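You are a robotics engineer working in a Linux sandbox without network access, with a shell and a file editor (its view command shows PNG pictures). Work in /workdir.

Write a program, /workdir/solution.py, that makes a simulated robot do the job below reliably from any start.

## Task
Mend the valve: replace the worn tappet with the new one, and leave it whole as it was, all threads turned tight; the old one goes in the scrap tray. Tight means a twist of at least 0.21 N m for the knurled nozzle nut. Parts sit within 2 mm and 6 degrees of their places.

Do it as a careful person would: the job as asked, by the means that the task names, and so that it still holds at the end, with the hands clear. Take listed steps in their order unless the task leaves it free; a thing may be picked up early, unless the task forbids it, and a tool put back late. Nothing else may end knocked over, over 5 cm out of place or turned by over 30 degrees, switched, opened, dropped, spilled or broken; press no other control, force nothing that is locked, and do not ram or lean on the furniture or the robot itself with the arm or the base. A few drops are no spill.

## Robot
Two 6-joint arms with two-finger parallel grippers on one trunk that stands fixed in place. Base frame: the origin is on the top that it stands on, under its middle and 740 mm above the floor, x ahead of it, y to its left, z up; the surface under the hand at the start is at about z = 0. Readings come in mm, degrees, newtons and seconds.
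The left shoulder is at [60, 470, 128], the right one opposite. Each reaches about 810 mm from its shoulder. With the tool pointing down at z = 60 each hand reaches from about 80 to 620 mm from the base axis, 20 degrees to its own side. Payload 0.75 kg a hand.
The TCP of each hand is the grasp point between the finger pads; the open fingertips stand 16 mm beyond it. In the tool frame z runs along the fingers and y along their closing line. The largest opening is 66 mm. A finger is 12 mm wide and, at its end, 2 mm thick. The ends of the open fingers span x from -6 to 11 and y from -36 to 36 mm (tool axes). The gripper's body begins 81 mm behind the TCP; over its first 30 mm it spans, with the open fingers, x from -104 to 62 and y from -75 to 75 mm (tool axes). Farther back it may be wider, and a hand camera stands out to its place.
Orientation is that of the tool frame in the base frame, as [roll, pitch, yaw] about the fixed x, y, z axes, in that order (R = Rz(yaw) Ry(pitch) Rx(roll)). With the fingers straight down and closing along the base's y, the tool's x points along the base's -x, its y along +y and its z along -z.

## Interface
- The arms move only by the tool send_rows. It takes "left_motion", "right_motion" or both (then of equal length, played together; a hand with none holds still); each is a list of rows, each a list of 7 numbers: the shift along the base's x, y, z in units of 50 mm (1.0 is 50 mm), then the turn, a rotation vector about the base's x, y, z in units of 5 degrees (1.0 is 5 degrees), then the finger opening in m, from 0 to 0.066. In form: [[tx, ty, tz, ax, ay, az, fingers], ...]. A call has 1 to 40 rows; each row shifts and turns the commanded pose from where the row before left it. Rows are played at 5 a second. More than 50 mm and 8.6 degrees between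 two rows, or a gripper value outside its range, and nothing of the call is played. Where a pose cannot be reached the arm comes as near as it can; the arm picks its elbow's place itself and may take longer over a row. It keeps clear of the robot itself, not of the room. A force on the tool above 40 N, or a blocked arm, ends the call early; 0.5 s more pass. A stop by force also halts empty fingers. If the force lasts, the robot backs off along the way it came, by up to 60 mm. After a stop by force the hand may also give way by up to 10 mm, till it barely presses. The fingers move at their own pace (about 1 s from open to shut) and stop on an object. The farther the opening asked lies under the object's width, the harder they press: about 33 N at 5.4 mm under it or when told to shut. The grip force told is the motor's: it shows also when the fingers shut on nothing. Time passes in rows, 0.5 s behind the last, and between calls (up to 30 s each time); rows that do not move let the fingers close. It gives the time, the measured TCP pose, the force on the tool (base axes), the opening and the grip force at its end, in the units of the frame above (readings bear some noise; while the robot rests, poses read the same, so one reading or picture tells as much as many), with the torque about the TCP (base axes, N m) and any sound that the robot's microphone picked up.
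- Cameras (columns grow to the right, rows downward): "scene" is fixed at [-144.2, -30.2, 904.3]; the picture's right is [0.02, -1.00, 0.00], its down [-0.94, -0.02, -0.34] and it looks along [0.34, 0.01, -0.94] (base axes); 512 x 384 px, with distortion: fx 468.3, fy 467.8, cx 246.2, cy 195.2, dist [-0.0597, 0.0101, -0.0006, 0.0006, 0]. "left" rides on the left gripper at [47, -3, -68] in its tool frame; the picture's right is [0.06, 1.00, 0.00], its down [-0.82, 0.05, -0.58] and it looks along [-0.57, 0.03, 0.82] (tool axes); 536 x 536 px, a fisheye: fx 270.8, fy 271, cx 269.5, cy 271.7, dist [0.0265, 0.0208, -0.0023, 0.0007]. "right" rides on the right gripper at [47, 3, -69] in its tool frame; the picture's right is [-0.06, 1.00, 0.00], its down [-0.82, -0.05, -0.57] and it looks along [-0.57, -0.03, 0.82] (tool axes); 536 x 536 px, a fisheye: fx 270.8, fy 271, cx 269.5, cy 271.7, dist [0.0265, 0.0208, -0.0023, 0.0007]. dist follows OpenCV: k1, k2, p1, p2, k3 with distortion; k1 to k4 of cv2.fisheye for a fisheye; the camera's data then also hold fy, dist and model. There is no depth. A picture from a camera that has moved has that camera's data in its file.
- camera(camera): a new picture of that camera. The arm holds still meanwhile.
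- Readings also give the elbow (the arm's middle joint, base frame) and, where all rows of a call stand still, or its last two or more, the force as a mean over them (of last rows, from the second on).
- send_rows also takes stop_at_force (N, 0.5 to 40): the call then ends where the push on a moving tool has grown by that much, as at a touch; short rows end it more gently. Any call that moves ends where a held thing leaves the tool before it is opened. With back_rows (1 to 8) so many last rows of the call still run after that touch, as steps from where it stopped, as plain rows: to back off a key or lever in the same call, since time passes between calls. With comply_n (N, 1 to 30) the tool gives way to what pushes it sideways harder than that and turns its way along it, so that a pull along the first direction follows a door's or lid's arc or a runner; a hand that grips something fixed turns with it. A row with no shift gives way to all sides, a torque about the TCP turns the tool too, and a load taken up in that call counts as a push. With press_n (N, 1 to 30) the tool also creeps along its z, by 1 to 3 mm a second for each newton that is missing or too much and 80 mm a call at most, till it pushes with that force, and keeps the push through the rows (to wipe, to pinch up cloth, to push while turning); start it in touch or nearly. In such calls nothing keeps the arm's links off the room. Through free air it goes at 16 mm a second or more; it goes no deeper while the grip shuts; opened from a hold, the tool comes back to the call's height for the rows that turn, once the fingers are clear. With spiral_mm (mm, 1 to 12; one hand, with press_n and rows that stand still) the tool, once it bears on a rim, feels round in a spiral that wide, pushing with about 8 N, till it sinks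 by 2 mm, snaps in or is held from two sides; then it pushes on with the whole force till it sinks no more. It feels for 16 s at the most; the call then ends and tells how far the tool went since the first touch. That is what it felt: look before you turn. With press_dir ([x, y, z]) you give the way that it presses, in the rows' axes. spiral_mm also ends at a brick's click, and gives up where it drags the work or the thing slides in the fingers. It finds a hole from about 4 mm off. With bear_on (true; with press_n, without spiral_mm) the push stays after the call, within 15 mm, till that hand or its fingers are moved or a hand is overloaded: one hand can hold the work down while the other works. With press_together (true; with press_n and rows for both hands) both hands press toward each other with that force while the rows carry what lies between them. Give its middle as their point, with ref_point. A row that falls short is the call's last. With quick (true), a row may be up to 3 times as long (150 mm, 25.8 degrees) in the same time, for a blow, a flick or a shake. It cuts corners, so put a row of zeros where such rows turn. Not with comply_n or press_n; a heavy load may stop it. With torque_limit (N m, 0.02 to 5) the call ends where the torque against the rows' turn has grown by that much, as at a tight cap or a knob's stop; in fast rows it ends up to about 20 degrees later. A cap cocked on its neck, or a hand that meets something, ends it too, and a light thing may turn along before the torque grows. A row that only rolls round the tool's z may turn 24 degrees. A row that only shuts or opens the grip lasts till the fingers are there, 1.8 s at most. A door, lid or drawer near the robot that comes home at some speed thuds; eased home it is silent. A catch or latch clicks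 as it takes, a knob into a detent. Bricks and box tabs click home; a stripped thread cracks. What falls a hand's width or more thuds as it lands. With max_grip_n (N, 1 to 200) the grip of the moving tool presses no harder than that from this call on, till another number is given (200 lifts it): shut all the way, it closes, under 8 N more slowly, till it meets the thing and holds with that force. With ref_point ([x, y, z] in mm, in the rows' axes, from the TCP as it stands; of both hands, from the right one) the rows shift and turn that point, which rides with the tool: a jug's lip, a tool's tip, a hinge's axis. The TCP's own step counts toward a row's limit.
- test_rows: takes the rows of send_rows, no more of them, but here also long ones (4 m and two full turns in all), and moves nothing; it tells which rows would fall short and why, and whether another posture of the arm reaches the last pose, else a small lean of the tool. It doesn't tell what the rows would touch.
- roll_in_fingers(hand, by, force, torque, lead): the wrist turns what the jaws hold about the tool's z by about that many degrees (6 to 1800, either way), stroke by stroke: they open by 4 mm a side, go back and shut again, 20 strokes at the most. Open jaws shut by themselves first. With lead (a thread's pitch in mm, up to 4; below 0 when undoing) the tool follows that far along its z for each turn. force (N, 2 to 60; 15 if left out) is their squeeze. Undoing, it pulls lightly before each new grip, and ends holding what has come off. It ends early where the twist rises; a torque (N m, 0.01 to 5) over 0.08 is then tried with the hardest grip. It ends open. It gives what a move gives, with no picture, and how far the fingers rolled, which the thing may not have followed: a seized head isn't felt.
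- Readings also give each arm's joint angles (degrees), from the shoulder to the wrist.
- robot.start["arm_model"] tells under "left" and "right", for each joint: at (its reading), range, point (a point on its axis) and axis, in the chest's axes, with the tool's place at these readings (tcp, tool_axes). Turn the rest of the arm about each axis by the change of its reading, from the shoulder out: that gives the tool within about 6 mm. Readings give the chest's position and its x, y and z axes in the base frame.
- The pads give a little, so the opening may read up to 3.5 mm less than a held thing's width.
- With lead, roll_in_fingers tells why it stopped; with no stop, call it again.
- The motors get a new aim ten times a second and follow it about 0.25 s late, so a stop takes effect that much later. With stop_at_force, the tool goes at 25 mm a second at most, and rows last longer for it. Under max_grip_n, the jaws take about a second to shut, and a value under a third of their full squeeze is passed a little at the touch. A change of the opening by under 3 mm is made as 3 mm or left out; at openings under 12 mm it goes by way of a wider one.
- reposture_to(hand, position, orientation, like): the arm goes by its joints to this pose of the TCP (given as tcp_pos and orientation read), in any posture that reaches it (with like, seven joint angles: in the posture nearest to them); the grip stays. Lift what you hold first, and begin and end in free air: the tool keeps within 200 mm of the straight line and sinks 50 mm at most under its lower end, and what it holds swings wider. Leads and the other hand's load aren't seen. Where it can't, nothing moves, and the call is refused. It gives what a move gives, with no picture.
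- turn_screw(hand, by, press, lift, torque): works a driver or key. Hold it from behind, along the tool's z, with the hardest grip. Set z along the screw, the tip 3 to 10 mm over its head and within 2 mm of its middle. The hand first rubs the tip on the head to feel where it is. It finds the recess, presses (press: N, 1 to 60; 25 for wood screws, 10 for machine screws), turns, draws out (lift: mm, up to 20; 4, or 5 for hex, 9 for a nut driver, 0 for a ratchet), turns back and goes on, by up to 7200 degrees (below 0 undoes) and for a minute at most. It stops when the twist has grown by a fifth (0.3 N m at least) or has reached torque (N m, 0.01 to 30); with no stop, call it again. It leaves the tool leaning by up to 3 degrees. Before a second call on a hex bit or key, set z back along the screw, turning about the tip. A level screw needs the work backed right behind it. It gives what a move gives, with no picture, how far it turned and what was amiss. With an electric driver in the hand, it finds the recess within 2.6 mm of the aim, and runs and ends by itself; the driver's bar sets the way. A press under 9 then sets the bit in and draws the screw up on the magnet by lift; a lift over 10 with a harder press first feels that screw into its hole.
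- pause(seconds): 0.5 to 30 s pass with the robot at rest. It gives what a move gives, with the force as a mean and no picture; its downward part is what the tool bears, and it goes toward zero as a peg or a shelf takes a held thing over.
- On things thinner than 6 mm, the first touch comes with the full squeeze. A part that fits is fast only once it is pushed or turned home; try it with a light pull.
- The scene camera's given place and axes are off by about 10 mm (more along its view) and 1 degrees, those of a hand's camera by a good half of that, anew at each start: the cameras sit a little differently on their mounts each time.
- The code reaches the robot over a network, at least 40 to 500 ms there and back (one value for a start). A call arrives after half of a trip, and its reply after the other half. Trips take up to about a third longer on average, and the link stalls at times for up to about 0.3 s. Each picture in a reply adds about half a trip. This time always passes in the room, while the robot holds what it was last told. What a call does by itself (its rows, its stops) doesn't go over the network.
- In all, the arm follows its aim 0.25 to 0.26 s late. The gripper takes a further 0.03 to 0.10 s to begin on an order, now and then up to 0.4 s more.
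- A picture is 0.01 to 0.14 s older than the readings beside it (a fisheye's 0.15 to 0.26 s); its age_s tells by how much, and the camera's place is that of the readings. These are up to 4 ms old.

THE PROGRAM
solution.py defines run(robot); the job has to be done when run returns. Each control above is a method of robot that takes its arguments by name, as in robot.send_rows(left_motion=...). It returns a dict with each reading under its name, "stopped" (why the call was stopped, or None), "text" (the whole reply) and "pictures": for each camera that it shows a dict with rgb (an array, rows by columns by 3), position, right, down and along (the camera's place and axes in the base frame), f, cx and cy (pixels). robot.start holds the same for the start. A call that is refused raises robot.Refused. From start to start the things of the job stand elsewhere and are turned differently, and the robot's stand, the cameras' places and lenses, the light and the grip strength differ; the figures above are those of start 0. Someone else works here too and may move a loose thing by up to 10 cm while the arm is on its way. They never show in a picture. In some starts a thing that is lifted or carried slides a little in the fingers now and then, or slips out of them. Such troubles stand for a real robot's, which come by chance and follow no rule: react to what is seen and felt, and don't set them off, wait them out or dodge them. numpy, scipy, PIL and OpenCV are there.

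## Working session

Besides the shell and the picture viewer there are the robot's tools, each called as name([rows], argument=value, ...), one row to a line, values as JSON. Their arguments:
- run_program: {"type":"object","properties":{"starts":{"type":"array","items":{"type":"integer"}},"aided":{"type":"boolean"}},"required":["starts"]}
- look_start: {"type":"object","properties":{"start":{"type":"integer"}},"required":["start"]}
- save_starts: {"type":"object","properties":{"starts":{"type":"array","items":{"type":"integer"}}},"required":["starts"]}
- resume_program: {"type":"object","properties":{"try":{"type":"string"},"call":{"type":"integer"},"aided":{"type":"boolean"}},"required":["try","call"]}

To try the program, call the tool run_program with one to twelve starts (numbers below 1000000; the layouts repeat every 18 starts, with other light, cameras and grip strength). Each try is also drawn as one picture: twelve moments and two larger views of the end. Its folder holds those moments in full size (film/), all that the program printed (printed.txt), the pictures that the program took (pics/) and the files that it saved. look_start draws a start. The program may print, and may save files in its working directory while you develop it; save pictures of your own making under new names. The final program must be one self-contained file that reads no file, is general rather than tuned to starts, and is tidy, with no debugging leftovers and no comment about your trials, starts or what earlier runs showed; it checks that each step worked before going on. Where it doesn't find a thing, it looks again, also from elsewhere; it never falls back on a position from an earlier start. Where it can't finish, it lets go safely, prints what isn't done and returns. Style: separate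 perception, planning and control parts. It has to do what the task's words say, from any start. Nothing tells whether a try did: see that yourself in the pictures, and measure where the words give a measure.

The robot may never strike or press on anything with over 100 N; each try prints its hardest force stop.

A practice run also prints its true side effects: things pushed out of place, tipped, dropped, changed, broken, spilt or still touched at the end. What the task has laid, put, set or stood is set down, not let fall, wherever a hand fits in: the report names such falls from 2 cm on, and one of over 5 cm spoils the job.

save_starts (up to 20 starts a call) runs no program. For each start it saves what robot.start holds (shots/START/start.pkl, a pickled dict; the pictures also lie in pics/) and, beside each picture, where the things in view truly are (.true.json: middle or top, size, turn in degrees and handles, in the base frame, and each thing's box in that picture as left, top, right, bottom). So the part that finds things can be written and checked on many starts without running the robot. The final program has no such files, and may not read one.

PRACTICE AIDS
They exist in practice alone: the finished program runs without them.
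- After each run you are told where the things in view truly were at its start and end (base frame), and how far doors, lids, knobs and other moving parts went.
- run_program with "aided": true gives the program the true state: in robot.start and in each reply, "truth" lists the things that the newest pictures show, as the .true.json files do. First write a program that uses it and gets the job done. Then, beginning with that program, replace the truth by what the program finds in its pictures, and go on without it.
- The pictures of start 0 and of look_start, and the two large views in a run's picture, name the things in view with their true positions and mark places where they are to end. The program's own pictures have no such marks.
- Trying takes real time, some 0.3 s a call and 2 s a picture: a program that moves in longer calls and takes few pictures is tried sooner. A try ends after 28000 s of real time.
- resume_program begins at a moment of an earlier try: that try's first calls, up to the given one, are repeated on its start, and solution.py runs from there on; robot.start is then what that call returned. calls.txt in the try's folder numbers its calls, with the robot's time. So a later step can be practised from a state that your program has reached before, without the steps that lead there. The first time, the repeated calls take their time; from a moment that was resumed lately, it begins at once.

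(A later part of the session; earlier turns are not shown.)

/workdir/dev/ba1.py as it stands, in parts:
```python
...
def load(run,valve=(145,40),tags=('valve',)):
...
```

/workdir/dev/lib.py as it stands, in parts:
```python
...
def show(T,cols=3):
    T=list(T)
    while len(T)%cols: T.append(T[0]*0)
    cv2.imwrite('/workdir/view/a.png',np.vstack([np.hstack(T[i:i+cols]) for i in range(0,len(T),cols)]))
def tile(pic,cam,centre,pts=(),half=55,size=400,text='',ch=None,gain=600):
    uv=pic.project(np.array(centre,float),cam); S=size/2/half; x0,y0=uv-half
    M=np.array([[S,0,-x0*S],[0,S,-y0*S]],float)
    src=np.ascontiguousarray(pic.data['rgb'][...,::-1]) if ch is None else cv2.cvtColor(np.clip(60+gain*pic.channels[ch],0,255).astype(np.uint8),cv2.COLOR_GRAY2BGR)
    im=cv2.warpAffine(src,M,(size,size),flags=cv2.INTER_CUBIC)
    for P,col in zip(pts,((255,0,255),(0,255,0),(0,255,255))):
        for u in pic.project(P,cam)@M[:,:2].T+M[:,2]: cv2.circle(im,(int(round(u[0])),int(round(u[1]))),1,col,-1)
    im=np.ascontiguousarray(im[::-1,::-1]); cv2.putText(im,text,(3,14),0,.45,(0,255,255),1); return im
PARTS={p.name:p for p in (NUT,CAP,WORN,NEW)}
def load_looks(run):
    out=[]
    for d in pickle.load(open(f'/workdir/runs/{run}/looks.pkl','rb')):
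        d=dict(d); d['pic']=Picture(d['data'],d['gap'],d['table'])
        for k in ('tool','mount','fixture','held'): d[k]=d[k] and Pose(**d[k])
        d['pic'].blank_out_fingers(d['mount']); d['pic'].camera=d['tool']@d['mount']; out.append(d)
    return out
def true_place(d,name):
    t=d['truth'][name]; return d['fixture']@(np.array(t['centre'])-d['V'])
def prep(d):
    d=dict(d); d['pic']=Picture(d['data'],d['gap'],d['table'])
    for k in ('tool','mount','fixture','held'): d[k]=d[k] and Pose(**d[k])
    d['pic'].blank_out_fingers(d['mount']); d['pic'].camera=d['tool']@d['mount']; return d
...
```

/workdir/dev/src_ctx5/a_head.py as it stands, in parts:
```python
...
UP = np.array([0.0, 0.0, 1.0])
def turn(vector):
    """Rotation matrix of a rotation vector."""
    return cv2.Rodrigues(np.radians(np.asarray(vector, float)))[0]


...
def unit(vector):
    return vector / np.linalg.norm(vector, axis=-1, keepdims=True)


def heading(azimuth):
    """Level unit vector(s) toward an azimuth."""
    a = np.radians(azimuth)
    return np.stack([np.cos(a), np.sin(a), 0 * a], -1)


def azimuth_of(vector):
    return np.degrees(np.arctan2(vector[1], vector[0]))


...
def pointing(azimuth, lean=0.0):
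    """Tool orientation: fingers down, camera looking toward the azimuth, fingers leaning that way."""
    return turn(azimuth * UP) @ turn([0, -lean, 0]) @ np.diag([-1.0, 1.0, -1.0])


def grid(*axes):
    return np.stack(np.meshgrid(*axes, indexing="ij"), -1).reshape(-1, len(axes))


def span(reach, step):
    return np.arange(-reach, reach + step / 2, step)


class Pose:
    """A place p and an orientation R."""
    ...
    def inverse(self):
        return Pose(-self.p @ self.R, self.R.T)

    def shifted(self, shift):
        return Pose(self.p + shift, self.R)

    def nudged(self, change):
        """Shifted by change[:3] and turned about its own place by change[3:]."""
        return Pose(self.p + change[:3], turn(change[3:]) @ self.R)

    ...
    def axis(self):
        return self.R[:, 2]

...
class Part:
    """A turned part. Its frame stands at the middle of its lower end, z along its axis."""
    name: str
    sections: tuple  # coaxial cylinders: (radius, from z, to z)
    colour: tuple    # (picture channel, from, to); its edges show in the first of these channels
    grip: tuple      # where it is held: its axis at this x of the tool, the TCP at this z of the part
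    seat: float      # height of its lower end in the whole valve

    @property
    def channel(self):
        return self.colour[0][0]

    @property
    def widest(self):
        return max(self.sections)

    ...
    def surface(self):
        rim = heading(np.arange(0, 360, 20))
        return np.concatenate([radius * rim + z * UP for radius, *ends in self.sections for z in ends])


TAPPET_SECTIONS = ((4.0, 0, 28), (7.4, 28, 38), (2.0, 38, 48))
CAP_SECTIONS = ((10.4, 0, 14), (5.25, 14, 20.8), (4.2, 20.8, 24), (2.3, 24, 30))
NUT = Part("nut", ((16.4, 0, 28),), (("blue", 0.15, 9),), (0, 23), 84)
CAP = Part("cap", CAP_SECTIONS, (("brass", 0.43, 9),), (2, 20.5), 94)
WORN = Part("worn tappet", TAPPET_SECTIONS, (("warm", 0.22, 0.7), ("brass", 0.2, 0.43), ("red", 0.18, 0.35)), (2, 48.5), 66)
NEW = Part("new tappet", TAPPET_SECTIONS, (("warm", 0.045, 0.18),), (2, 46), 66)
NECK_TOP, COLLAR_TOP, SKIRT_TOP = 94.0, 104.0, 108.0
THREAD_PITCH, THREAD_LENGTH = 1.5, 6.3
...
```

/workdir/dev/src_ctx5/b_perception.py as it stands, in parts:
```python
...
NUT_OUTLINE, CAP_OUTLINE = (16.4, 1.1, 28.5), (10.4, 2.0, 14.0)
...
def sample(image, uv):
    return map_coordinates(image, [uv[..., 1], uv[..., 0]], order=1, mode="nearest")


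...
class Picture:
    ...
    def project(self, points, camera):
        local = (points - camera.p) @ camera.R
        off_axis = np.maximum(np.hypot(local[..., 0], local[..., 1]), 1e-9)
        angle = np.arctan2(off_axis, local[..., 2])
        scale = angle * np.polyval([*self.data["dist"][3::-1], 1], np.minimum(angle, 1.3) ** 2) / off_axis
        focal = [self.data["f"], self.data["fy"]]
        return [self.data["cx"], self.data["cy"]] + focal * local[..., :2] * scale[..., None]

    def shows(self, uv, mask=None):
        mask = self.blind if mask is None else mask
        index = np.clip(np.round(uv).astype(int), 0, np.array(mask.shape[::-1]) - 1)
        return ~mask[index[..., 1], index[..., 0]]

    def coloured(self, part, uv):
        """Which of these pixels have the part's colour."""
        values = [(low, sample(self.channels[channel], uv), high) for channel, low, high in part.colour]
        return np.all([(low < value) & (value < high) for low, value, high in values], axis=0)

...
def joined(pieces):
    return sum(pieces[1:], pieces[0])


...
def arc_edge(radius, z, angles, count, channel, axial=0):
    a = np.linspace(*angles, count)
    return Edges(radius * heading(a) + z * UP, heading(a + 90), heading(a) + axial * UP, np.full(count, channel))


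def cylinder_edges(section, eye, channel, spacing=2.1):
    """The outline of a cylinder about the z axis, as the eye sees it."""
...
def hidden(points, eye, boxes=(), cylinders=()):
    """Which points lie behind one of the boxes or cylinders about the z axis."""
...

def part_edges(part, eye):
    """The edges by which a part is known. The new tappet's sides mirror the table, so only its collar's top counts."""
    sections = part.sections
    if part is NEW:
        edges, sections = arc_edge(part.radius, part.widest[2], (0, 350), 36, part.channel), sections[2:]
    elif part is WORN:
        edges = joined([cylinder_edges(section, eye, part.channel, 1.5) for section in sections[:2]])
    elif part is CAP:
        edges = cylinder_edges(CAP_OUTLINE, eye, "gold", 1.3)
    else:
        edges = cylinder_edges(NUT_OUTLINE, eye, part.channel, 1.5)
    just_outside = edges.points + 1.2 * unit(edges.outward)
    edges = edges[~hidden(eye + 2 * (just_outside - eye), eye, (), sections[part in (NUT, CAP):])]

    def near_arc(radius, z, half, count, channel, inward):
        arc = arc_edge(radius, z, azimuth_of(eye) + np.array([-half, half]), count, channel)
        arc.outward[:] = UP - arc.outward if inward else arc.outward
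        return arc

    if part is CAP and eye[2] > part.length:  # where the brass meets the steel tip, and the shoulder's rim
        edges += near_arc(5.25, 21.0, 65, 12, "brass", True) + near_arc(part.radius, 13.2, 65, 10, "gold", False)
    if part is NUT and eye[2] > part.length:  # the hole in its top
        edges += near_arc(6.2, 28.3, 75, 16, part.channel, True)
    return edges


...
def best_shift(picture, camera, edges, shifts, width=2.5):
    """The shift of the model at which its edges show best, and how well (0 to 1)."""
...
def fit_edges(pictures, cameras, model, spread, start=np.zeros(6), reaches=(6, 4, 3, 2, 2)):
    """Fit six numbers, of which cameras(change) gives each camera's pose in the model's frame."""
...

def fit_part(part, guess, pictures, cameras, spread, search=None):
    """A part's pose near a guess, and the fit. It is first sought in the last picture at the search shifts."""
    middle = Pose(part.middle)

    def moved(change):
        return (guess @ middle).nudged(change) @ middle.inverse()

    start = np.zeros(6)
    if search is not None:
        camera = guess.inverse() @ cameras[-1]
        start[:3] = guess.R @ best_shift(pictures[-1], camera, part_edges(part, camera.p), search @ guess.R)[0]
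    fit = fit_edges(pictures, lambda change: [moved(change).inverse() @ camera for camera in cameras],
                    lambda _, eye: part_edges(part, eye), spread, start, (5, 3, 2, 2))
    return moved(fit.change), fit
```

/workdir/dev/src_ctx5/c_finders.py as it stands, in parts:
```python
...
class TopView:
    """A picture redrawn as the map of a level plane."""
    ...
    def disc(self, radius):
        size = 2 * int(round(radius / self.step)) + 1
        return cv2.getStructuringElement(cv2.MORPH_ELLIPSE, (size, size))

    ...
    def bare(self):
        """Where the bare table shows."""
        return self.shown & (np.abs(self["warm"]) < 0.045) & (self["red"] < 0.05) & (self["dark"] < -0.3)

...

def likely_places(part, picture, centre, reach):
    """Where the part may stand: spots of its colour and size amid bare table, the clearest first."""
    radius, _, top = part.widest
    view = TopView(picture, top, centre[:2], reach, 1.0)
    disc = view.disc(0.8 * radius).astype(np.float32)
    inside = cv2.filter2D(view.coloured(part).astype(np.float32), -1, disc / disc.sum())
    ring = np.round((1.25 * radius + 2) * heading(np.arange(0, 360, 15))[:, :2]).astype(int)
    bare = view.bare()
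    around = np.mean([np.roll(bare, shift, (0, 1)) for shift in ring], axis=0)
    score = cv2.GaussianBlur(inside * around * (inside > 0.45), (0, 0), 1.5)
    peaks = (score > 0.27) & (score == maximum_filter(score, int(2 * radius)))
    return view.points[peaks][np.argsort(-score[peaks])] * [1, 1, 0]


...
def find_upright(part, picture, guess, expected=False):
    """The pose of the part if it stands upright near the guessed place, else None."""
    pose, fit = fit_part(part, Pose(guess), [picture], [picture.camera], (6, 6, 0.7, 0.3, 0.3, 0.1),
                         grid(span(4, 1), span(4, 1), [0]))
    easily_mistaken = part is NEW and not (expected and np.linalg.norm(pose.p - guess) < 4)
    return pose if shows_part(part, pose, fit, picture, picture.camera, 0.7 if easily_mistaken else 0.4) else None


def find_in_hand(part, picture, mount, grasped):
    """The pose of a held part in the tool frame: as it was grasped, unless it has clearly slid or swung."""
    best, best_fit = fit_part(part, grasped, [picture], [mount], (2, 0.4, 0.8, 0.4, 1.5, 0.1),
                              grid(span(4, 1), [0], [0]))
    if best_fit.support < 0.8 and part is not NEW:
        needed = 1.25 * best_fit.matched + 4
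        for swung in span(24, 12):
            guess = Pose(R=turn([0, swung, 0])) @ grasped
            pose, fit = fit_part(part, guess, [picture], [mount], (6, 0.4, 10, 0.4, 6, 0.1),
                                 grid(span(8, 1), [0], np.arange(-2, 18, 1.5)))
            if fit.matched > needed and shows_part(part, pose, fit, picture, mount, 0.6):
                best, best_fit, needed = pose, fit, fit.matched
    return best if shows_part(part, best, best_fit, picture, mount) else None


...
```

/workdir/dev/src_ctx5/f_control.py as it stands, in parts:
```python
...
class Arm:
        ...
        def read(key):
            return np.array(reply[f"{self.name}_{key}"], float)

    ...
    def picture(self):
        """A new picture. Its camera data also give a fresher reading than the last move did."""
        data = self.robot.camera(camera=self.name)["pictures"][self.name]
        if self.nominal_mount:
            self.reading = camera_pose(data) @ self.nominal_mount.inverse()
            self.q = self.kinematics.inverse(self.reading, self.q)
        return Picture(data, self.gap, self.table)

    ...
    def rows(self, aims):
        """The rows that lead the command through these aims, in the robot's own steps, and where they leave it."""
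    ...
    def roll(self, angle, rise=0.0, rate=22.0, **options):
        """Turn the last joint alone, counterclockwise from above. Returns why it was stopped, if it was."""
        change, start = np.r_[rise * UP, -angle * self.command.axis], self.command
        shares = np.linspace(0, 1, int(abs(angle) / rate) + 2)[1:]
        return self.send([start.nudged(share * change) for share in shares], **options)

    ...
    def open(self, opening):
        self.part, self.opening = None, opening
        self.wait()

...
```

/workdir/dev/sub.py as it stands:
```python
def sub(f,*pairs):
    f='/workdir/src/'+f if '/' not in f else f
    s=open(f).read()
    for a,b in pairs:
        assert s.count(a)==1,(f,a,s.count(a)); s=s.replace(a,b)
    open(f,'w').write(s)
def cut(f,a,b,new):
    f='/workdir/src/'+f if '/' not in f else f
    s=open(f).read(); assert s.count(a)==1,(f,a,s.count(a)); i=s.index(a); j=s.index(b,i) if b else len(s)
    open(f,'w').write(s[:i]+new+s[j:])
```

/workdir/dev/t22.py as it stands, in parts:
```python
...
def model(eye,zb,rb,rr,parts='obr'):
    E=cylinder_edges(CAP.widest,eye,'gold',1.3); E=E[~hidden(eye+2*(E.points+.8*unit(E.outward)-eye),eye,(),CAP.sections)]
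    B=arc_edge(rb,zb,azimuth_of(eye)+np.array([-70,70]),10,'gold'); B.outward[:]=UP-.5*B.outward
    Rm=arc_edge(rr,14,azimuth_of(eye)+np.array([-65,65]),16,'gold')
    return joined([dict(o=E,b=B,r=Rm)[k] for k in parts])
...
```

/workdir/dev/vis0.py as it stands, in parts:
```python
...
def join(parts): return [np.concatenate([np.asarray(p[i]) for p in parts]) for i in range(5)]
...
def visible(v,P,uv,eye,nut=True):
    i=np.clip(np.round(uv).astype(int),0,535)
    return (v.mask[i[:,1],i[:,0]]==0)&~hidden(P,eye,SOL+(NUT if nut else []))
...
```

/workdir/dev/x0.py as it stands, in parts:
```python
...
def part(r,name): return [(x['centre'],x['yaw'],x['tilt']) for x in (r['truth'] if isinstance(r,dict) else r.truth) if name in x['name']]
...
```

View /workdir/view/a.png

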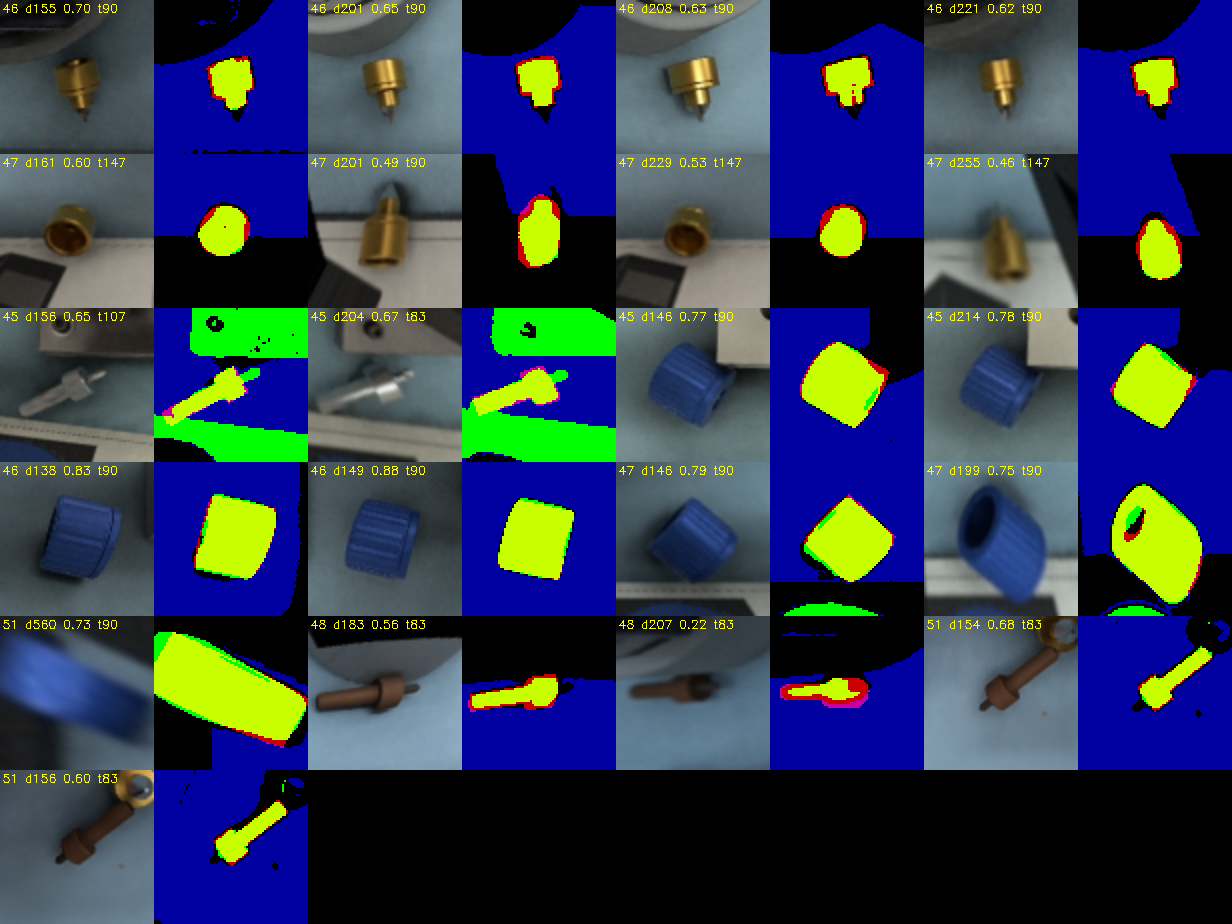

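```bash
cd /workdir && cat > dev/t41.py <<'E'
exec(open('/workdir/dev/lib.py').read())
LIES={NUT:90,CAP:90,WORN:83,NEW:83}
def resting(part,place,R):
    return Pose(np.r_[(place-R@part.middle)[:2],place[2]-(part.surface()@R.T)[:,2].min()],R)
def silhouette(part,pose,eye,centre,reach):
    rim=heading(np.arange(0,360,15)); mask=np.zeros((2*reach+1,)*2,np.uint8)
    for radius,*ends in part.sections[:2]:
        ray=pose@np.concatenate([(radius-0.4)*rim+z*UP for z in ends])-eye
        flat=(eye-centre+ray*(centre[2]-eye[2])/ray[:,2:])[:,1::-1]+reach
        cv2.fillConvexPoly(mask,cv2.convexHull(np.round(16*flat).astype(np.int32)),1,shift=4)
    return mask
def match(part,picture,place,full=False):
    view=TopView(picture,part.radius,place[:2],(50,50),1.0); centre=np.r_[place[:2],part.radius]
    ev=view.coloured(part).astype(np.float32)-view.bare()
    out=[]
    for tilt,azimuth in [(0,0)]+[(LIES[part],a) for a in range(0,360,5)]:
        pose=resting(part,place*[1,1,0],turn(azimuth*UP)@turn([0,tilt,0])); m=silhouette(part,pose,picture.camera.p,centre,38)
        ring=cv2.dilate(m,view.disc(3))-m
        score=cv2.matchTemplate(ev,(m/m.sum()-ring/ring.sum()).astype(np.float32)/2,cv2.TM_CCORR)
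        k=np.unravel_index(score.argmax(),score.shape)
        out.append((score.max(),tilt,azimuth,pose.shifted([k[0]-12,k[1]-12,0])))
    return out if full else max(out,key=lambda o:o[0])
def endcheck(pose,pic):
    eye=pose.inverse()@pic.camera.p; z=28*(eye[2]>14); cos=(eye[2]-z)/np.linalg.norm(eye)*(1 if z else -1)
    v=[np.median(sample(pic.channels['blue'],pic.project(pose@(r*heading(np.arange(0,360,15))+z*UP),pic.camera))) for r in (8.7,13.7)]
    return z,cos,v[0]/v[1]
if __name__=='__main__':
    import time
    D=pickle.load(open('dev/fallen.pkl','rb')); T=[]; rows={}
    for d in D:
        t=d['truth'][d['name']]
        if t['centre'][2]>60: continue
        p=prep(d); part=PARTS[d['name']]; c=true_place(p,d['name']); t0=time.time()
        if d['dist']>400: continue
        o=match(part,p['pic'],c+[3,-2,0],True); b=max(o[1:],key=lambda o:o[0]); up=o[0][0]
        e=b[3]@(part.length/2*UP)-c
        x=''
        if part is NUT: z,cos,r=endcheck(b[3],p['pic']); x=f' {z},c{cos:.1f},r{r:.2f}'
        rows.setdefault((d['name'],d['run'][-2:],t['tilt']),[]).append((d['dist'],f"d{d['dist']:.0f}:{b[0]:.2f}/{up:.2f} a{b[2]} e{np.hypot(*e[:2]):.0f}"+x))
    for k,v in rows.items():
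        print(k); print('   ',' | '.join(x[1] for x in sorted(v)[::2]))
    print(time.time()-t0)
E
python3 dev/t41.py; cat > dev/t43.py <<'E'
__name__='x'
exec(open('/workdir/dev/t41.py').read())
import os
R={}
for run in sorted(os.listdir('runs')):
    if run[:3] not in ('033','035'): continue
    for i,d in enumerate(pickle.load(open(f'runs/{run}/looks.pkl','rb'))):
        if d['V'] is None: continue
        p=None
        for n in ('nut','cap','new tappet'):
            t=d['truth'].get(n)
            if not t or n==d['part'] or t['tilt']>3 or t['centre'][2]>30: continue
            p=p or prep(d); c=true_place(p,n); pic=p['pic']; dist=np.linalg.norm(c-pic.camera.p); part=PARTS[n]
            if dist>330 or pic.shows(pic.project(c+part.surface()-part.length/2*UP,pic.camera)).mean()<.7 or (i%2 and dist>200): continue
            o=match(part,pic,c+[2,1,0],True); b=max(o[1:],key=lambda o:o[0]); up=o[0]
            R.setdefault(n,[]).append((dist,up[0],b[0],endcheck(up[3],pic)[2] if part is NUT else 0))
for n,v in R.items():
    v=np.array(v)
    for lo,hi in ((0,170),(170,240),(240,330)):
        w=v[(v[:,0]>lo)&(v[:,0]<=hi)]; P=lambda x:np.percentile(x,[0,5,50,95,100]).round(2)
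        print(n,lo,hi,len(w),'up',P(w[:,1]),'lying',P(w[:,2]),'diff',P(w[:,2]-w[:,1]),'ratio',P(w[:,3]))
E
python3 dev/t43.py
```

```text
('nut', '45', 90)
    d146:0.79/0.62 a60 e0 28,c0.2,r1.17 | d214:0.80/0.61 a60 e1 28,c0.1,r1.24 | d250:0.69/0.55 a60 e2 0,c0.6,r0.42 | d252:0.66/0.48 a60 e2 0,c0.6,r0.39 | d276:0.74/0.60 a55 e2 0,c0.5,r0.54 | d284:0.73/0.64 a60 e2 0,c0.5,r0.48 | d290:0.61/0.53 a65 e2 0,c0.6,r0.54 | d314:0.76/0.63 a55 e1 0,c0.4,r0.82 | d328:0.76/0.63 a55 e1 0,c0.2,r1.00 | d342:0.79/0.68 a150 e1 28,c0.3,r1.68 | d349:0.79/0.62 a55 e1 0,c0.2,r1.07
('new tappet', '45', 83)
    d156:0.63/0.43 a115 e2 | d204:0.65/0.22 a115 e3 | d229:0.62/0.43 a115 e1 | d258:0.67/0.22 a115 e2 | d270:0.62/0.33 a115 e2 | d274:0.57/0.33 a115 e4 | d302:0.43/0.42 a115 e1 | d323:0.59/0.35 a120 e2 | d346:0.65/0.44 a115 e1 | d386:0.61/0.41 a120 e1
('nut', '46', 90)
    d138:0.80/0.70 a160 e2 0,c0.4,r1.30 | d149:0.90/0.72 a165 e1 28,c0.2,r1.18 | d217:0.82/0.62 a75 e0 28,c0.2,r1.05 | d223:0.65/0.54 a55 e3 0,c0.7,r1.03 | d228:0.68/0.60 a75 e2 0,c0.5,r0.45 | d234:0.73/0.60 a75 e2 0,c0.5,r0.41 | d243:0.74/0.56 a170 e2 28,c0.3,r1.60 | d247:0.84/0.63 a75 e1 0,c0.2,r1.00 | d259:0.74/0.65 a80 e1 0,c0.3,r0.48 | d267:0.72/0.64 a75 e2 0,c0.4,r0.49 | d293:0.75/0.65 a75 e2 0,c0.4,r0.68 | d303:0.71/0.56 a75 e1 0,c0.4,r0.49 | d317:0.20/0.20 a80 e9 0,c0.9,r0.92 | d348:0.84/0.66 a170 e0 28,c0.1,r1.33 | d356:0.79/0.67 a165 e1 28,c0.3,r1.47
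('cap', '46', 90)
    d155:0.79/0.66 a10 e1 | d201:0.74/0.64 a5 e2 | d208:0.72/0.66 a10 e1 | d221:0.71/0.65 a10 e1 | d226:0.34/0.29 a25 e5 | d236:0.69/0.66 a10 e1 | d247:0.72/0.62 a10 e1 | d261:0.65/0.59 a10 e1 | d265:0.70/0.59 a5 e1 | d285:0.62/0.58 a10 e0 | d344:0.61/0.57 a15 e1 | d364:0.63/0.58 a20 e1
('nut', '47', 90)
    d146:0.77/0.62 a50 e2 0,c0.1,r1.25 | d199:0.66/0.43 a45 e3 0,c0.6,r0.68 | d214:0.77/0.62 a50 e1 0,c0.1,r1.02 | d236:0.68/0.60 a50 e1 0,c0.4,r0.71 | d253:0.70/0.51 a50 e1 0,c0.4,r0.86 | d296:0.68/0.58 a55 e2 28,c0.5,r1.00 | d329:0.72/0.63 a50 e1 0,c0.2,r1.23 | d369:0.69/0.60 a50 e1 0,c0.3,r1.02
('cap', '47', 147)
    d161:0.54/0.50 a135 e1 | d201:0.50/0.48 a185 e2 | d229:0.53/0.50 a140 e2 | d255:0.54/0.50 a190 e1 | d271:0.57/0.51 a175 e1 | d278:0.34/0.35 a65 e14 | d283:0.53/0.49 a185 e0 | d304:0.40/0.37 a175 e3 | d317:0.51/0.50 a250 e3 | d340:0.52/0.49 a165 e3 | d380:0.51/0.48 a230 e3
('worn tappet', '48', 83)
    d183:0.68/0.30 a95 e2 | d207:0.56/0.21 a95 e0 | d218:0.61/0.39 a90 e1 | d247:0.28/0.14 a95 e1 | d291:0.59/0.40 a95 e0 | d365:0.46/0.22 a90 e0 | d378:0.50/0.29 a95 e0
('worn tappet', '51', 107)
    d154:0.72/0.55 a305 e3 | d156:0.63/0.51 a305 e3 | d214:0.64/0.54 a310 e3 | d223:0.65/0.61 a305 e2 | d233:0.62/0.57 a305 e3 | d304:0.51/0.33 a325 e3 | d309:0.54/0.43 a315 e2 | d356:0.52/0.52 a300 e3
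0.052878379821777344
new tappet 0 170 20 up [0.25 0.3  0.62 0.72 0.73] lying [0.   0.   0.37 0.41 0.42] diff [-0.36 -0.35 -0.28 -0.19 -0.15] ratio [0. 0. 0. 0. 0.]
new tappet 170 240 25 up [0.29 0.3  0.51 0.78 0.86] lying [0.   0.01 0.27 0.48 0.48] diff [-0.45 -0.42 -0.24 -0.17 -0.14] ratio [0. 0. 0. 0. 0.]
new tappet 240 330 42 up [0.19 0.25 0.45 0.7  0.72] lying [0.02 0.05 0.24 0.48 0.5 ] diff [-0.37 -0.33 -0.21 -0.02  0.09] ratio [0. 0. 0. 0. 0.]
nut 0 170 34 up [0.55 0.63 0.74 0.83 0.84] lying [0.58 0.66 0.7  0.75 0.76] diff [-0.11 -0.1  -0.03  0.02  0.05] ratio [0.93 0.94 0.98 1.02 1.07]
nut 170 240 68 up [0.57 0.62 0.7  0.78 0.8 ] lying [0.58 0.61 0.68 0.76 0.78] diff [-0.07 -0.05 -0.02  0.01  0.06] ratio [0.96 0.98 0.99 1.03 1.05]
nut 240 330 18 up [0.6  0.61 0.76 0.8  0.8 ] lying [0.63 0.66 0.77 0.79 0.8 ] diff [-0.01 -0.01  0.01  0.07  0.08] ratio [0.97 0.98 1.01 1.22 1.29]
cap 0 170 33 up [0.42 0.45 0.57 0.67 0.71] lying [0.45 0.5  0.58 0.66 0.68] diff [-0.02 -0.01  0.01  0.06  0.08] ratio [0. 0. 0. 0. 0.]
cap 170 240 23 up [0.44 0.45 0.6  0.65 0.66] lying [0.46 0.48 0.61 0.65 0.66] diff [-0.01 -0.01  0.01  0.03  0.04] ratio [0. 0. 0. 0. 0.]
cap 240 330 32 up [0.48 0.49 0.54 0.66 0.69] lying [0.54 0.55 0.6  0.67 0.71] diff [0.   0.01 0.06 0.08 0.09] ratio [0. 0. 0. 0. 0.]
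```

```bash
cd /workdir && cat > dev/t44.py <<'E'
exec(open('/workdir/dev/lib.py').read())
LIES={NUT:90,CAP:90,WORN:83,NEW:83}
def resting(part,place,R):
    return Pose(np.r_[(place-R@part.middle)[:2],place[2]-(part.surface()@R.T)[:,2].min()],R)
_pe=part_edges; MODE=[0]
def outline(part,eye):
    sections={NUT:[NUT_OUTLINE],CAP:[(10.4,0.5,14),(5.25,14,21)]}.get(part,part.sections[:2])
    ch={CAP:'gold'}.get(part,part.channel)
    edges=joined([cylinder_edges(s,eye,ch,1.5) for s in sections])
    jo=edges.points+1.2*unit(edges.outward)
    return edges[~hidden(eye+2*(jo-eye),eye,(),part.sections[part is NUT:])]
def part_edges(part,eye): return outline(part,eye) if MODE[0] else _pe(part,eye)
def lyingfit(part,pic,place):
    MODE[0]=1; G=[]
    for az in range(0,360,15):
        g=resting(part,place*[1,1,0],turn(az*UP)@turn([0,LIES[part],0])); cam=g.inverse()@pic.camera
        s,score=best_shift(pic,cam,outline(part,cam.p),grid(span(10,2),span(10,2),[0])@g.R)
        G.append((score,az,g.shifted(g.R@s)))
    G.sort(key=lambda g:-g[0])
    F=[fit_part(part,g[2],[pic],[pic.camera],(6,6,0.7,0.5,0.5,10)) for g in G[:6]]; MODE[0]=0
    return max(F,key=lambda f:f[1].support)
def upfit(part,pic,place):
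    return fit_part(part,Pose(place*[1,1,0]),[pic],[pic.camera],(6,6,0.7,0.3,0.3,0.1),grid(span(8,1),span(8,1),[0]))
def endcheck(pose,pic):
    eye=pose.inverse()@pic.camera.p; z=28*(eye[2]>14); cos=(eye[2]-z)/np.linalg.norm(eye)*(1 if z else -1)
    v=[np.median(sample(pic.channels['blue'],pic.project(pose@(r*heading(np.arange(0,360,15))+z*UP),pic.camera))) for r in (8.7,13.7)]
    return z,cos,v[0]/v[1]
if __name__=='__main__':
    import time,os
    D=pickle.load(open('dev/fallen.pkl','rb')); T=[]; rows={}
    for d in D:
        t=d['truth'][d['name']]
        if t['centre'][2]>60 or d['dist']>340: continue
        p=prep(d); part=PARTS[d['name']]; c=true_place(p,d['name']); t0=time.time()
        pose,fit=lyingfit(part,p['pic'],c+[2,-1,0]); up,uf=upfit(part,p['pic'],c)
        e=pose@(part.length/2*UP)-c; x=''
        if part is NUT: z,cos,r=endcheck(pose,p['pic']); x=f' {z},c{cos:.1f},r{r:.2f}'
        rows.setdefault((d['name'],d['run'][-2:],t['tilt']),[]).append((d['dist'],f"d{d['dist']:.0f}:{fit.support:.2f}/{uf.support:.2f} a{azimuth_of(pose.axis):.0f} e{np.hypot(*e[:2]):.0f}"+x))
    for k,v in rows.items():
        print(k); print('   ',' | '.join(x[1] for x in sorted(v)[::2]))
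    print(time.time()-t0)
    R={}
    for run in sorted(os.listdir('runs')):
        if run[:3] not in ('033','035'): continue
        for i,d in enumerate(pickle.load(open(f'runs/{run}/looks.pkl','rb'))):
            if d['V'] is None: continue
            p=None
            for n in ('nut','cap','new tappet'):
                t=d['truth'].get(n)
                if not t or n==d['part'] or t['tilt']>3 or t['centre'][2]>30: continue
                p=p or prep(d); c=true_place(p,n); pic=p['pic']; dist=np.linalg.norm(c-pic.camera.p); part=PARTS[n]
                if dist>330 or pic.shows(pic.project(c+part.surface()-part.length/2*UP,pic.camera)).mean()<.7 or (i%2 and dist>200): continue
                pose,fit=lyingfit(part,pic,c+[2,-1,0]); up,uf=upfit(part,pic,c)
                R.setdefault(n,[]).append((dist,uf.support,fit.support))
    for n,v in R.items():
        v=np.array(v)
        for lo,hi in ((0,170),(170,240),(240,330)):
            w=v[(v[:,0]>lo)&(v[:,0]<=hi)]; P=lambda x:np.percentile(x,[0,5,50,95,100]).round(2)
            print(n,lo,hi,len(w),'up',P(w[:,1]),'lying',P(w[:,2]),'diff',P(w[:,2]-w[:,1]))
E
python3 dev/t44.py
```

```text
('nut', '45', 90)
    d146:0.68/0.27 a-119 e2 0,c0.2,r1.34 | d214:0.74/0.33 a-121 e2 0,c0.1,r1.41 | d250:1.00/0.65 a60 e2 0,c0.6,r0.48 | d252:1.00/0.67 a-120 e3 28,c0.6,r0.41 | d276:1.00/0.59 a-120 e2 28,c0.4,r0.48 | d284:1.00/0.62 a60 e1 0,c0.5,r0.55 | d290:1.00/0.39 a-120 e2 28,c0.5,r0.44 | d314:1.00/0.63 a-120 e2 28,c0.4,r0.65 | d328:0.78/0.49 a57 e0 0,c0.2,r1.14
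('new tappet', '45', 83)
    d156:0.77/0.22 a116 e1 | d204:0.52/0.27 a120 e2 | d229:0.85/0.42 a116 e1 | d258:0.52/0.26 a119 e2 | d270:0.64/0.31 a118 e1 | d274:0.52/0.36 a116 e1 | d302:0.42/0.32 a107 e4 | d323:0.53/0.45 a116 e2
('nut', '46', 90)
    d138:0.70/0.20 a77 e1 0,c0.1,r1.63 | d149:0.98/0.28 a-103 e2 0,c0.0,r1.23 | d217:0.90/0.33 a-103 e2 0,c0.2,r1.13 | d223:1.00/0.32 a-105 e2 28,c0.5,r0.38 | d228:1.00/0.45 a-104 e3 28,c0.5,r0.41 | d234:1.00/0.47 a-103 e2 28,c0.5,r0.37 | d243:1.00/0.31 a-104 e2 28,c0.3,r0.78 | d247:0.94/0.34 a-103 e1 28,c0.2,r0.96 | d259:1.00/0.38 a-103 e2 28,c0.3,r0.45 | d267:1.00/0.44 a76 e0 0,c0.4,r0.57 | d293:1.00/0.42 a-104 e2 28,c0.4,r0.67 | d303:1.00/0.65 a77 e1 0,c0.4,r0.64 | d317:0.30/0.17 a166 e8 0,c0.1,r1.00
('cap', '46', 90)
    d155:0.65/0.27 a10 e1 | d201:0.45/0.44 a14 e1 | d208:0.62/0.33 a12 e1 | d221:0.60/0.37 a6 e1 | d226:0.55/0.38 a6 e4 | d236:0.70/0.43 a12 e1 | d247:0.52/0.51 a-96 e11 | d261:0.48/0.42 a-111 e16 | d265:0.53/0.49 a10 e1 | d285:0.53/0.42 a9 e1
('nut', '47', 90)
    d146:0.68/0.21 a50 e2 0,c0.1,r1.70 | d199:1.00/0.25 a-130 e4 28,c0.5,r0.51 | d214:0.80/0.30 a49 e2 0,c0.1,r1.13 | d236:1.00/0.48 a49 e2 0,c0.4,r0.72 | d253:0.94/0.25 a-131 e2 28,c0.4,r0.73 | d296:0.97/0.32 a48 e2 28,c0.5,r0.99 | d329:0.66/0.47 a-129 e1 28,c0.2,r1.23
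('cap', '47', 147)
    d161:0.44/0.43 a-94 e12 | d201:0.62/0.34 a24 e17 | d229:0.59/0.46 a-86 e11 | d255:0.54/0.23 a67 e15 | d271:0.67/0.40 a178 e3 | d278:0.82/0.66 a-65 e13 | d283:0.54/0.25 a70 e15 | d304:0.72/0.57 a-45 e24 | d317:0.71/0.49 a-2 e15 | d340:0.56/0.51 a-66 e12
('worn tappet', '48', 83)
    d183:0.82/0.24 a96 e2 | d207:0.49/0.26 a88 e1 | d218:0.43/0.35 a93 e3 | d247:0.53/0.26 a-55 e21 | d291:0.61/0.44 a92 e2
('worn tappet', '51', 107)
    d154:0.79/0.23 a-53 e1 | d156:0.80/0.19 a-54 e1 | d214:0.79/0.16 a-50 e1 | d223:0.82/0.34 a-52 e2 | d233:0.81/0.24 a-50 e1 | d304:0.52/0.28 a-29 e2 | d309:0.52/0.32 a-48 e3
0.09917092323303223
new tappet 0 170 20 up [0.64 0.67 0.91 1.   1.  ] lying [0.07 0.07 0.29 0.35 0.35] diff [-0.84 -0.84 -0.61 -0.35 -0.34]
new tappet 170 240 25 up [0.75 0.76 0.97 1.   1.  ] lying [0.   0.08 0.2  0.55 0.63] diff [-0.93 -0.87 -0.76 -0.32 -0.23]
new tappet 240 330 42 up [0.27 0.34 0.94 1.   1.  ] lying [0.13 0.16 0.28 0.49 0.62] diff [-0.8  -0.73 -0.58 -0.15  0.06]
nut 0 170 34 up [0.75 0.78 0.95 1.   1.  ] lying [0.24 0.25 0.29 0.54 0.58] diff [-0.76 -0.74 -0.64 -0.45 -0.36]
nut 170 240 68 up [0.77 0.82 0.9  1.   1.  ] lying [0.3  0.32 0.39 0.58 0.69] diff [-0.63 -0.59 -0.5  -0.33 -0.31]
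nut 240 330 18 up [0.68 0.88 1.   1.   1.  ] lying [0.59 0.59 0.66 0.82 0.84] diff [-0.38 -0.37 -0.29 -0.15 -0.09]
cap 0 170 33 up [0.58 0.61 0.74 0.82 0.86] lying [0.31 0.32 0.35 0.41 0.43] diff [-0.51 -0.47 -0.4  -0.23 -0.22]
cap 170 240 23 up [0.41 0.46 0.55 0.72 0.72] lying [0.31 0.33 0.42 0.5  0.54] diff [-0.31 -0.28 -0.17 -0.03 -0.01]
cap 240 330 32 up [0.51 0.53 0.63 0.68 0.69] lying [0.31 0.34 0.39 0.48 0.61] diff [-0.36 -0.32 -0.23 -0.1   0.01]
```

```bash
cd /workdir && cat > dev/e1.py <<'E'
exec(open('dev/sub.py').read())
sub('a_head.py',
('''def grid(*axes):''','''def tilted(azimuth, tilt):
    """The orientation of a part whose top has tilted toward the azimuth."""
    return turn(azimuth * UP) @ turn([0, tilt, 0])


def grid(*axes):'''),
('''    return turn(azimuth * UP) @ turn([0, -lean, 0]) @ np.diag([-1.0, 1.0, -1.0])''','''    return tilted(azimuth, 180 - lean)'''),
('''    grip: tuple      # where it is held: its axis at this x of the tool, the TCP at this z of the part
    seat: float      # height of its lower end in the whole valve
''','''    grip: tuple      # where its middle is held, in the tool frame
    seat: float      # height of its lower end in the whole valve
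    tilts: tuple     # the most from which it comes to stand by itself, and that at which it lies
'''),
('''for z in ends])

''','''for z in ends])

    def resting(self, place, R):
        """Its pose with this orientation, its middle over the place and its lowest point level with it."""
        return Pose(place - np.r_[(R @ self.middle)[:2], (self.surface() @ R[2]).min()], R)

'''),
)
cut('a_head.py','NUT = Part("nut"','NECK_TOP,','''RUST = (("warm", 0.22, 0.7), ("brass", 0.2, 0.43), ("red", 0.18, 0.35))
NUT = Part("nut", ((16.4, 0, 28),), (("blue", 0.15, 9),), (0, 0, 9), 84, (30, 90))
CAP = Part("cap", CAP_SECTIONS, (("brass", 0.43, 9),), (2, 0, 13.5), 94, (28, 90))
WORN = Part("worn tappet", TAPPET_SECTIONS, RUST, (2, 0, 15.5), 66, (2, 83))
NEW = Part("new tappet", TAPPET_SECTIONS, (("warm", 0.045, 0.18),), (2, 0, 13), 66, (2, 83))
''')
# perception
cut('b_perception.py','def part_edges(part, eye):','    def near_arc','''def visible(edges, eye, sections):
    """Those edges just outside which none of the sections shows."""
    return edges[~hidden(2 * (edges.points + 1.2 * unit(edges.outward)) - eye, eye, (), sections)]


def outline_edges(part, eye):
    """The outline of a part's main sections."""
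    if part is NUT:
        return cylinder_edges(NUT_OUTLINE, eye, part.channel, 1.5)
    edges = joined([cylinder_edges(section, eye, part.channel, 1.5) for section in part.sections[:2]])
    return visible(edges, eye, part.sections)


def part_edges(part, eye):
    """The edges by which a part is known from above. The new tappet's sides mirror the table and don't count."""
    if part is NEW:
        edges = visible(arc_edge(part.radius, part.widest[2], (0, 350), 36, part.channel), eye, part.sections[2:])
    elif part is CAP:
        edges = visible(cylinder_edges(CAP_OUTLINE, eye, "gold", 1.3), eye, part.sections[1:])
    else:
        edges = outline_edges(part, eye)

''')
cut('b_perception.py','def fit_part(',None,'''def fit_part(part, guess, picture, camera, spread, search=None, model=part_edges):
    """A part's pose near a guess, and the fit. It is first sought at the search shifts."""
    middle = Pose(part.middle)

    def moved(change):
        return (guess @ middle).nudged(change) @ middle.inverse()

    start = np.zeros(6)
    if search is not None:
        seen_from = guess.inverse() @ camera
        start[:3] = guess.R @ best_shift(picture, seen_from, model(part, seen_from.p), search @ guess.R)[0]
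    fit = fit_edges([picture], lambda change: [moved(change).inverse() @ camera],
                    lambda _, eye: model(part, eye), spread, start, (5, 3, 2, 2))
    return moved(fit.change), fit
''')
s=open('src/c_finders.py').read().replace('[picture], [picture.camera]','picture, picture.camera').replace('[picture], [mount]','picture, mount'); open('src/c_finders.py','w').write(s)
cut('c_finders.py','def likely_places(','def find_in_hand','''def likely_spots(part, picture):
    """Where the part may be: spots of its colour and size amid bare table, the clearest first."""
    radius, _, top = part.widest
    view = TopView(picture, top, (130, 0), (220, 400), 1.0)
    disc = view.disc(0.8 * radius).astype(np.float32)
    inside = cv2.filter2D(view.coloured(part).astype(np.float32), -1, disc / disc.sum())
    ring = np.round((1.25 * radius + 2) * heading(np.arange(0, 360, 15))[:, :2]).astype(int)
    bare = view.bare()
    around = np.mean([np.roll(bare, shift, (0, 1)) for shift in ring], axis=0)
    score = cv2.GaussianBlur(inside * around * (inside > 0.45), (0, 0), 1.5)
    peaks = (score > 0.27) & (score == maximum_filter(score, int(2 * radius)))
    return view.points[peaks][np.argsort(-score[peaks])]


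def colour_share(part, pose, picture, camera):
    """How much of the part has its colour, where it shows: of its widest section's top or, from the side, its axis."""
    radius, _, top = part.widest
    points = np.concatenate([share * radius * heading(np.arange(0, 360, 15)) + top * UP for share in (0.65, 0.8)])
    if unit(pose.inverse() @ camera.p)[2] < 0.5:
        points = np.outer(np.linspace(0.15, 0.9, 24), top * UP)
    uv = picture.project(pose @ points, camera)
    shown = uv[picture.shows(uv)]
    return picture.coloured(part, shown).sum() / max(len(shown), 12)


def shows_part(part, pose, fit, picture, camera, support=0.4):
    """Whether the picture bears out a fit."""
    return fit.matched >= 10 and fit.support > support and colour_share(part, pose, picture, camera) > 0.5


def fit_upright(part, picture, place, reach=4):
    return fit_part(part, Pose(place), picture, picture.camera, (6, 6, 0.7, 0.3, 0.3, 0.1),
                    grid(span(reach, 1), span(reach, 1), [0]))


def fit_lying(part, picture, place):
    guesses = []
    for azimuth in range(0, 360, 15):
        guess = part.resting(place, tilted(azimuth, part.tilts[1]))
        camera = guess.inverse() @ picture.camera
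        shifts = grid(span(10, 2), span(10, 2), [0]) @ guess.R
        shift, score = best_shift(picture, camera, outline_edges(part, camera.p), shifts)
        guesses.append((score, guess @ Pose(shift)))
    fits = [fit_part(part, guess, picture, picture.camera, (6, 6, 0.7, 0.5, 0.5, 10), model=outline_edges)
            for _, guess in sorted(guesses, key=lambda guess: -guess[0])[:6]]
    return max(fits, key=lambda found: found[1].support)


def nut_is_reversed(pose, picture, expected):
    """Whether the nut's ends are the other way round than in the pose. Its lower end has the wider hole."""
    facing = unit(pose.inverse() @ picture.camera.p - NUT.middle)[2]
    if abs(facing) < 0.42:
        return expected is not None and pose.axis @ expected.axis < 0
    rings = [pose @ (radius * heading(np.arange(0, 360, 15)) + (facing > 0) * NUT.length * UP) for radius in (8.7, 13.7)]
    inner, outer = (np.median(sample(picture.channels["blue"], picture.project(ring, picture.camera))) for ring in rings)
    return (inner < 0.8 * outer) == (facing > 0)


def find_on_table(part, picture, spot, expected=None):
    """The pose of the part if it stands or lies on the table, in the line of sight through the spot; else None."""
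    eye = picture.camera.p
    upright, lying = ((eye + (spot - eye) * (z - eye[2]) / (spot - eye)[2]) * [1, 1, 0]
                      for z in (part.middle[2], part.radius))
    pose, fit = fit_upright(part, picture, upright, 4 if expected else 7)
    if fit.support < 0.8:
        pose, fit = max((pose, fit), fit_lying(part, picture, lying),
                        key=lambda found: found[1].support - 0.06 * (found[0].tilt > 45))
    as_expected = expected and np.linalg.norm(pose @ part.middle - expected @ part.middle) < 4
    if not shows_part(part, pose, fit, picture, picture.camera, 0.7 if part is NEW and not as_expected else 0.4):
        return None
    R = tilted(azimuth_of(pose.axis), part.tilts[1] * (pose.tilt > 45))
    if part is NUT and nut_is_reversed(pose, picture, expected):
        R = R @ turn([180, 0, 0])
    return part.resting(pose @ part.middle * [1, 1, 0], R)


''')
E
python3 dev/e1.py && python3 - <<'E'
exec(open('/workdir/dev/lib.py').read())
print(pointing(30,20)-turn(30*UP)@turn([0,-20,0])@np.diag([-1.,1,-1]))
E
cat > dev/t45.py <<'E'
exec(open('/workdir/dev/lib.py').read())
import os,time
from collections import Counter
from multiprocessing import Pool
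def judge(p,part,t):
    c=true_place(p,part.name); pic=p['pic']; t0=time.time()
    def verdict(pose):
        if pose is None: return 'none'
        e=np.linalg.norm((pose@(part.length/2*UP)-c)[:2])
        return 'ok' if e<6 and abs(pose.tilt-t['tilt'])<30 else 'tilt' if e<25 else 'far'
    out='none'; az=None
    for k,s in enumerate(likely_spots(part,pic)[:8]):
        pose=find_on_table(part,pic,s)
        if pose:
            f=p['fixture'].inverse()@(pose@part.middle)
            if verdict(pose)=='far' and (f[0]>60 or np.all(np.abs(f[:2])<[45,68]) or np.all(np.abs(f[:2]-[-10,200])<[27,48])): continue
            out=verdict(pose); az=round(azimuth_of(pose.axis)); break
    exp=None
    if t['tilt']<3:
        e=Pose(c*[1,1,0]); exp=verdict(find_on_table(part,pic,e@part.middle,e))
    return out,exp,az,time.time()-t0
def work(run):
    R=[]
    for i,d in enumerate(pickle.load(open(f'runs/{run}/looks.pkl','rb'))):
        if d['V'] is None: continue
        p=None
        for n,part in PARTS.items():
            t=d['truth'].get(n)
            if not t or n==d['part'] or t['tilt']>3 or t['centre'][2]>30 or part is WORN: continue
            p=p or prep(d); c=true_place(p,n); pic=p['pic']; dist=np.linalg.norm(c-pic.camera.p)
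            if dist>380 or pic.shows(pic.project(c+part.surface()-part.length/2*UP,pic.camera)).mean()<.7 or (i%2 and dist>200): continue
            R.append((n,'near' if dist<245 else 'far',*judge(p,part,t),run,i))
    return R
def work2(d):
    t=d['truth'][d['name']]
    return (d['name'],d['run'][-2:],t['tilt']),d['dist'],judge(prep(d),PARTS[d['name']],t)
if __name__=='__main__':
    with Pool(os.cpu_count()) as P:
        R=sum(P.map(work,[r for r in sorted(os.listdir('runs')) if r[:3] in ('033','035')]),[])
        F=P.map(work2,[d for d in pickle.load(open('dev/fallen.pkl','rb')) if d['dist']<380 and d['truth'][d['name']]['centre'][2]<60])
    for k in sorted({r[:2] for r in R}): print(k,dict(Counter(r[2] for r in R if r[:2]==k)),'expected',dict(Counter(r[3] for r in R if r[:2]==k)))
    print('wrong',[(r[0],r[2],r[3],r[-2][-2:],r[-1]) for r in R if {'tilt','far'}&{r[2],r[3]}]); print('time',np.percentile([r[5] for r in R],[50,100]))
    for k in sorted({f[0] for f in F}): print(k,' '.join(f"{f[1]:.0f}:{f[2][2] if f[2][0]=='ok' else f[2][0]}" for f in sorted(F,key=lambda f:f[1]) if f[0]==k))
E
nproc; time python3 dev/t45.py
```

```text
[[ 0.  0.  0.]
 [ 0.  0.  0.]
 [-0.  0.  0.]]
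2
('cap', 'far') {'ok': 28, 'none': 3} expected {'ok': 29, 'none': 2}
('cap', 'near') {'ok': 54, 'none': 3} expected {'ok': 57}
('new tappet', 'far') {'none': 12, 'ok': 30} expected {'ok': 38, 'none': 4}
('new tappet', 'near') {'ok': 46, 'none': 2, 'tilt': 1} expected {'ok': 48, 'tilt': 1}
('nut', 'far') {'ok': 15, 'tilt': 1, 'none': 1} expected {'ok': 17}
('nut', 'near') {'ok': 104} expected {'ok': 104}
wrong [('nut', 'tilt', 'ok', '60', 12), ('new tappet', 'tilt', 'tilt', '60', 17)]
time [0.1  0.91]
('cap', '46', 90) 155:10 197:11 201:13 206:13 208:13 217:11 221:10 223:10 226:none 232:tilt 236:11 241:tilt 247:tilt 255:tilt 261:tilt 264:14 265:14 274:none 285:tilt 297:none 344:4 362:tilt 364:2 377:13
('cap', '47', 147) 161:tilt 193:tilt 201:tilt 228:tilt 229:tilt 242:tilt 255:tilt 269:tilt 271:tilt 274:tilt 278:none 282:tilt 283:tilt 288:tilt 304:none 310:tilt 317:tilt 318:tilt 340:tilt 347:tilt 380:tilt
('new tappet', '45', 83) 156:116 198:none 204:none 224:116 229:116 256:none 258:none 269:none 270:none 271:none 274:none 281:none 302:none 311:none 323:none 345:116 346:none
('nut', '45', 90) 146:-119 146:-120 214:59 215:60 250:60 251:60 252:60 258:59 276:60 284:60 284:60 287:60 290:60 306:61 314:60 318:59 328:-123 335:none 342:-121 344:61 349:-117 371:tilt
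('nut', '46', 90) 138:77 147:-104 149:77 150:77 217:77 217:77 223:75 227:76 228:76 233:77 234:77 237:77 243:76 245:77 247:-103 259:77 259:-103 264:-103 267:76 268:77 293:76 295:none 303:77 315:76 317:none 318:76 348:78 351:tilt 356:-106
('nut', '47', 90) 146:-130 180:50 199:50 214:49 214:49 226:50 236:49 248:tilt 253:49 269:-131 296:49 305:-129 329:51 347:52 369:-130 378:-129
('worn tappet', '48', 83) 183:96 203:none 207:none 217:none 218:none 235:95 247:none 258:none 291:92 360:94 365:101 368:92 378:none
('worn tappet', '51', 107) 154:-53 155:-53 156:-54 164:-56 214:-50 223:-51 223:-52 224:-50 233:-50 285:-47 304:-29 305:-29 309:-38 328:-46 356:-56 379:-57
real	0m54.127s
user	1m36.494s
sys	0m2.857s
```

```bash
cd /workdir && cat > dev/t46.py <<'E'
exec(open('/workdir/dev/lib.py').read())
T=[]
for run,i,n in (('033_start60',17,'new tappet'),('033_start60',12,'nut')):
    p=load_looks(run)[i]; part=PARTS[n]; c=true_place(p,n); pic=p['pic']
    for f in (fit_upright,fit_lying):
        pl=c*[1,1,0]
        if f is fit_lying: eye=pic.camera.p; s=pl+part.middle; pl=(eye+(s-eye)*(part.radius-eye[2])/(s-eye)[2])*[1,1,0]
        pose,fit=f(part,pic,pl); e=(part_edges if f is fit_upright else outline_edges)(part,pose.inverse()@pic.camera.p)
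        T.append(tile(pic,pic.camera,c,[pose@e.points],45,300,f'{fit.support:.2f} {fit.matched} {colour_share(part,pose,pic,pic.camera):.2f}'))
D=[d for d in pickle.load(open('dev/fallen.pkl','rb')) if d['name']=='new tappet' and d['run'][-2:]=='45']
for d in sorted(D,key=lambda d:d['dist'])[:8]:
    p=prep(d); pic=p['pic']; c=true_place(p,'new tappet'); pose,fit=fit_lying(NEW,pic,c*[1,1,0]+8*heading(116))
    T.append(tile(pic,pic.camera,c,[pose@outline_edges(NEW,pose.inverse()@pic.camera.p).points],45,300,f'{fit.support:.2f} {fit.matched} {colour_share(NEW,pose,pic,pic.camera):.2f}',ch='warm' if len(T)%2 else None,gain=1500))
show(T,4)
E
python3 dev/t46.py
```

```text
(no output)
```

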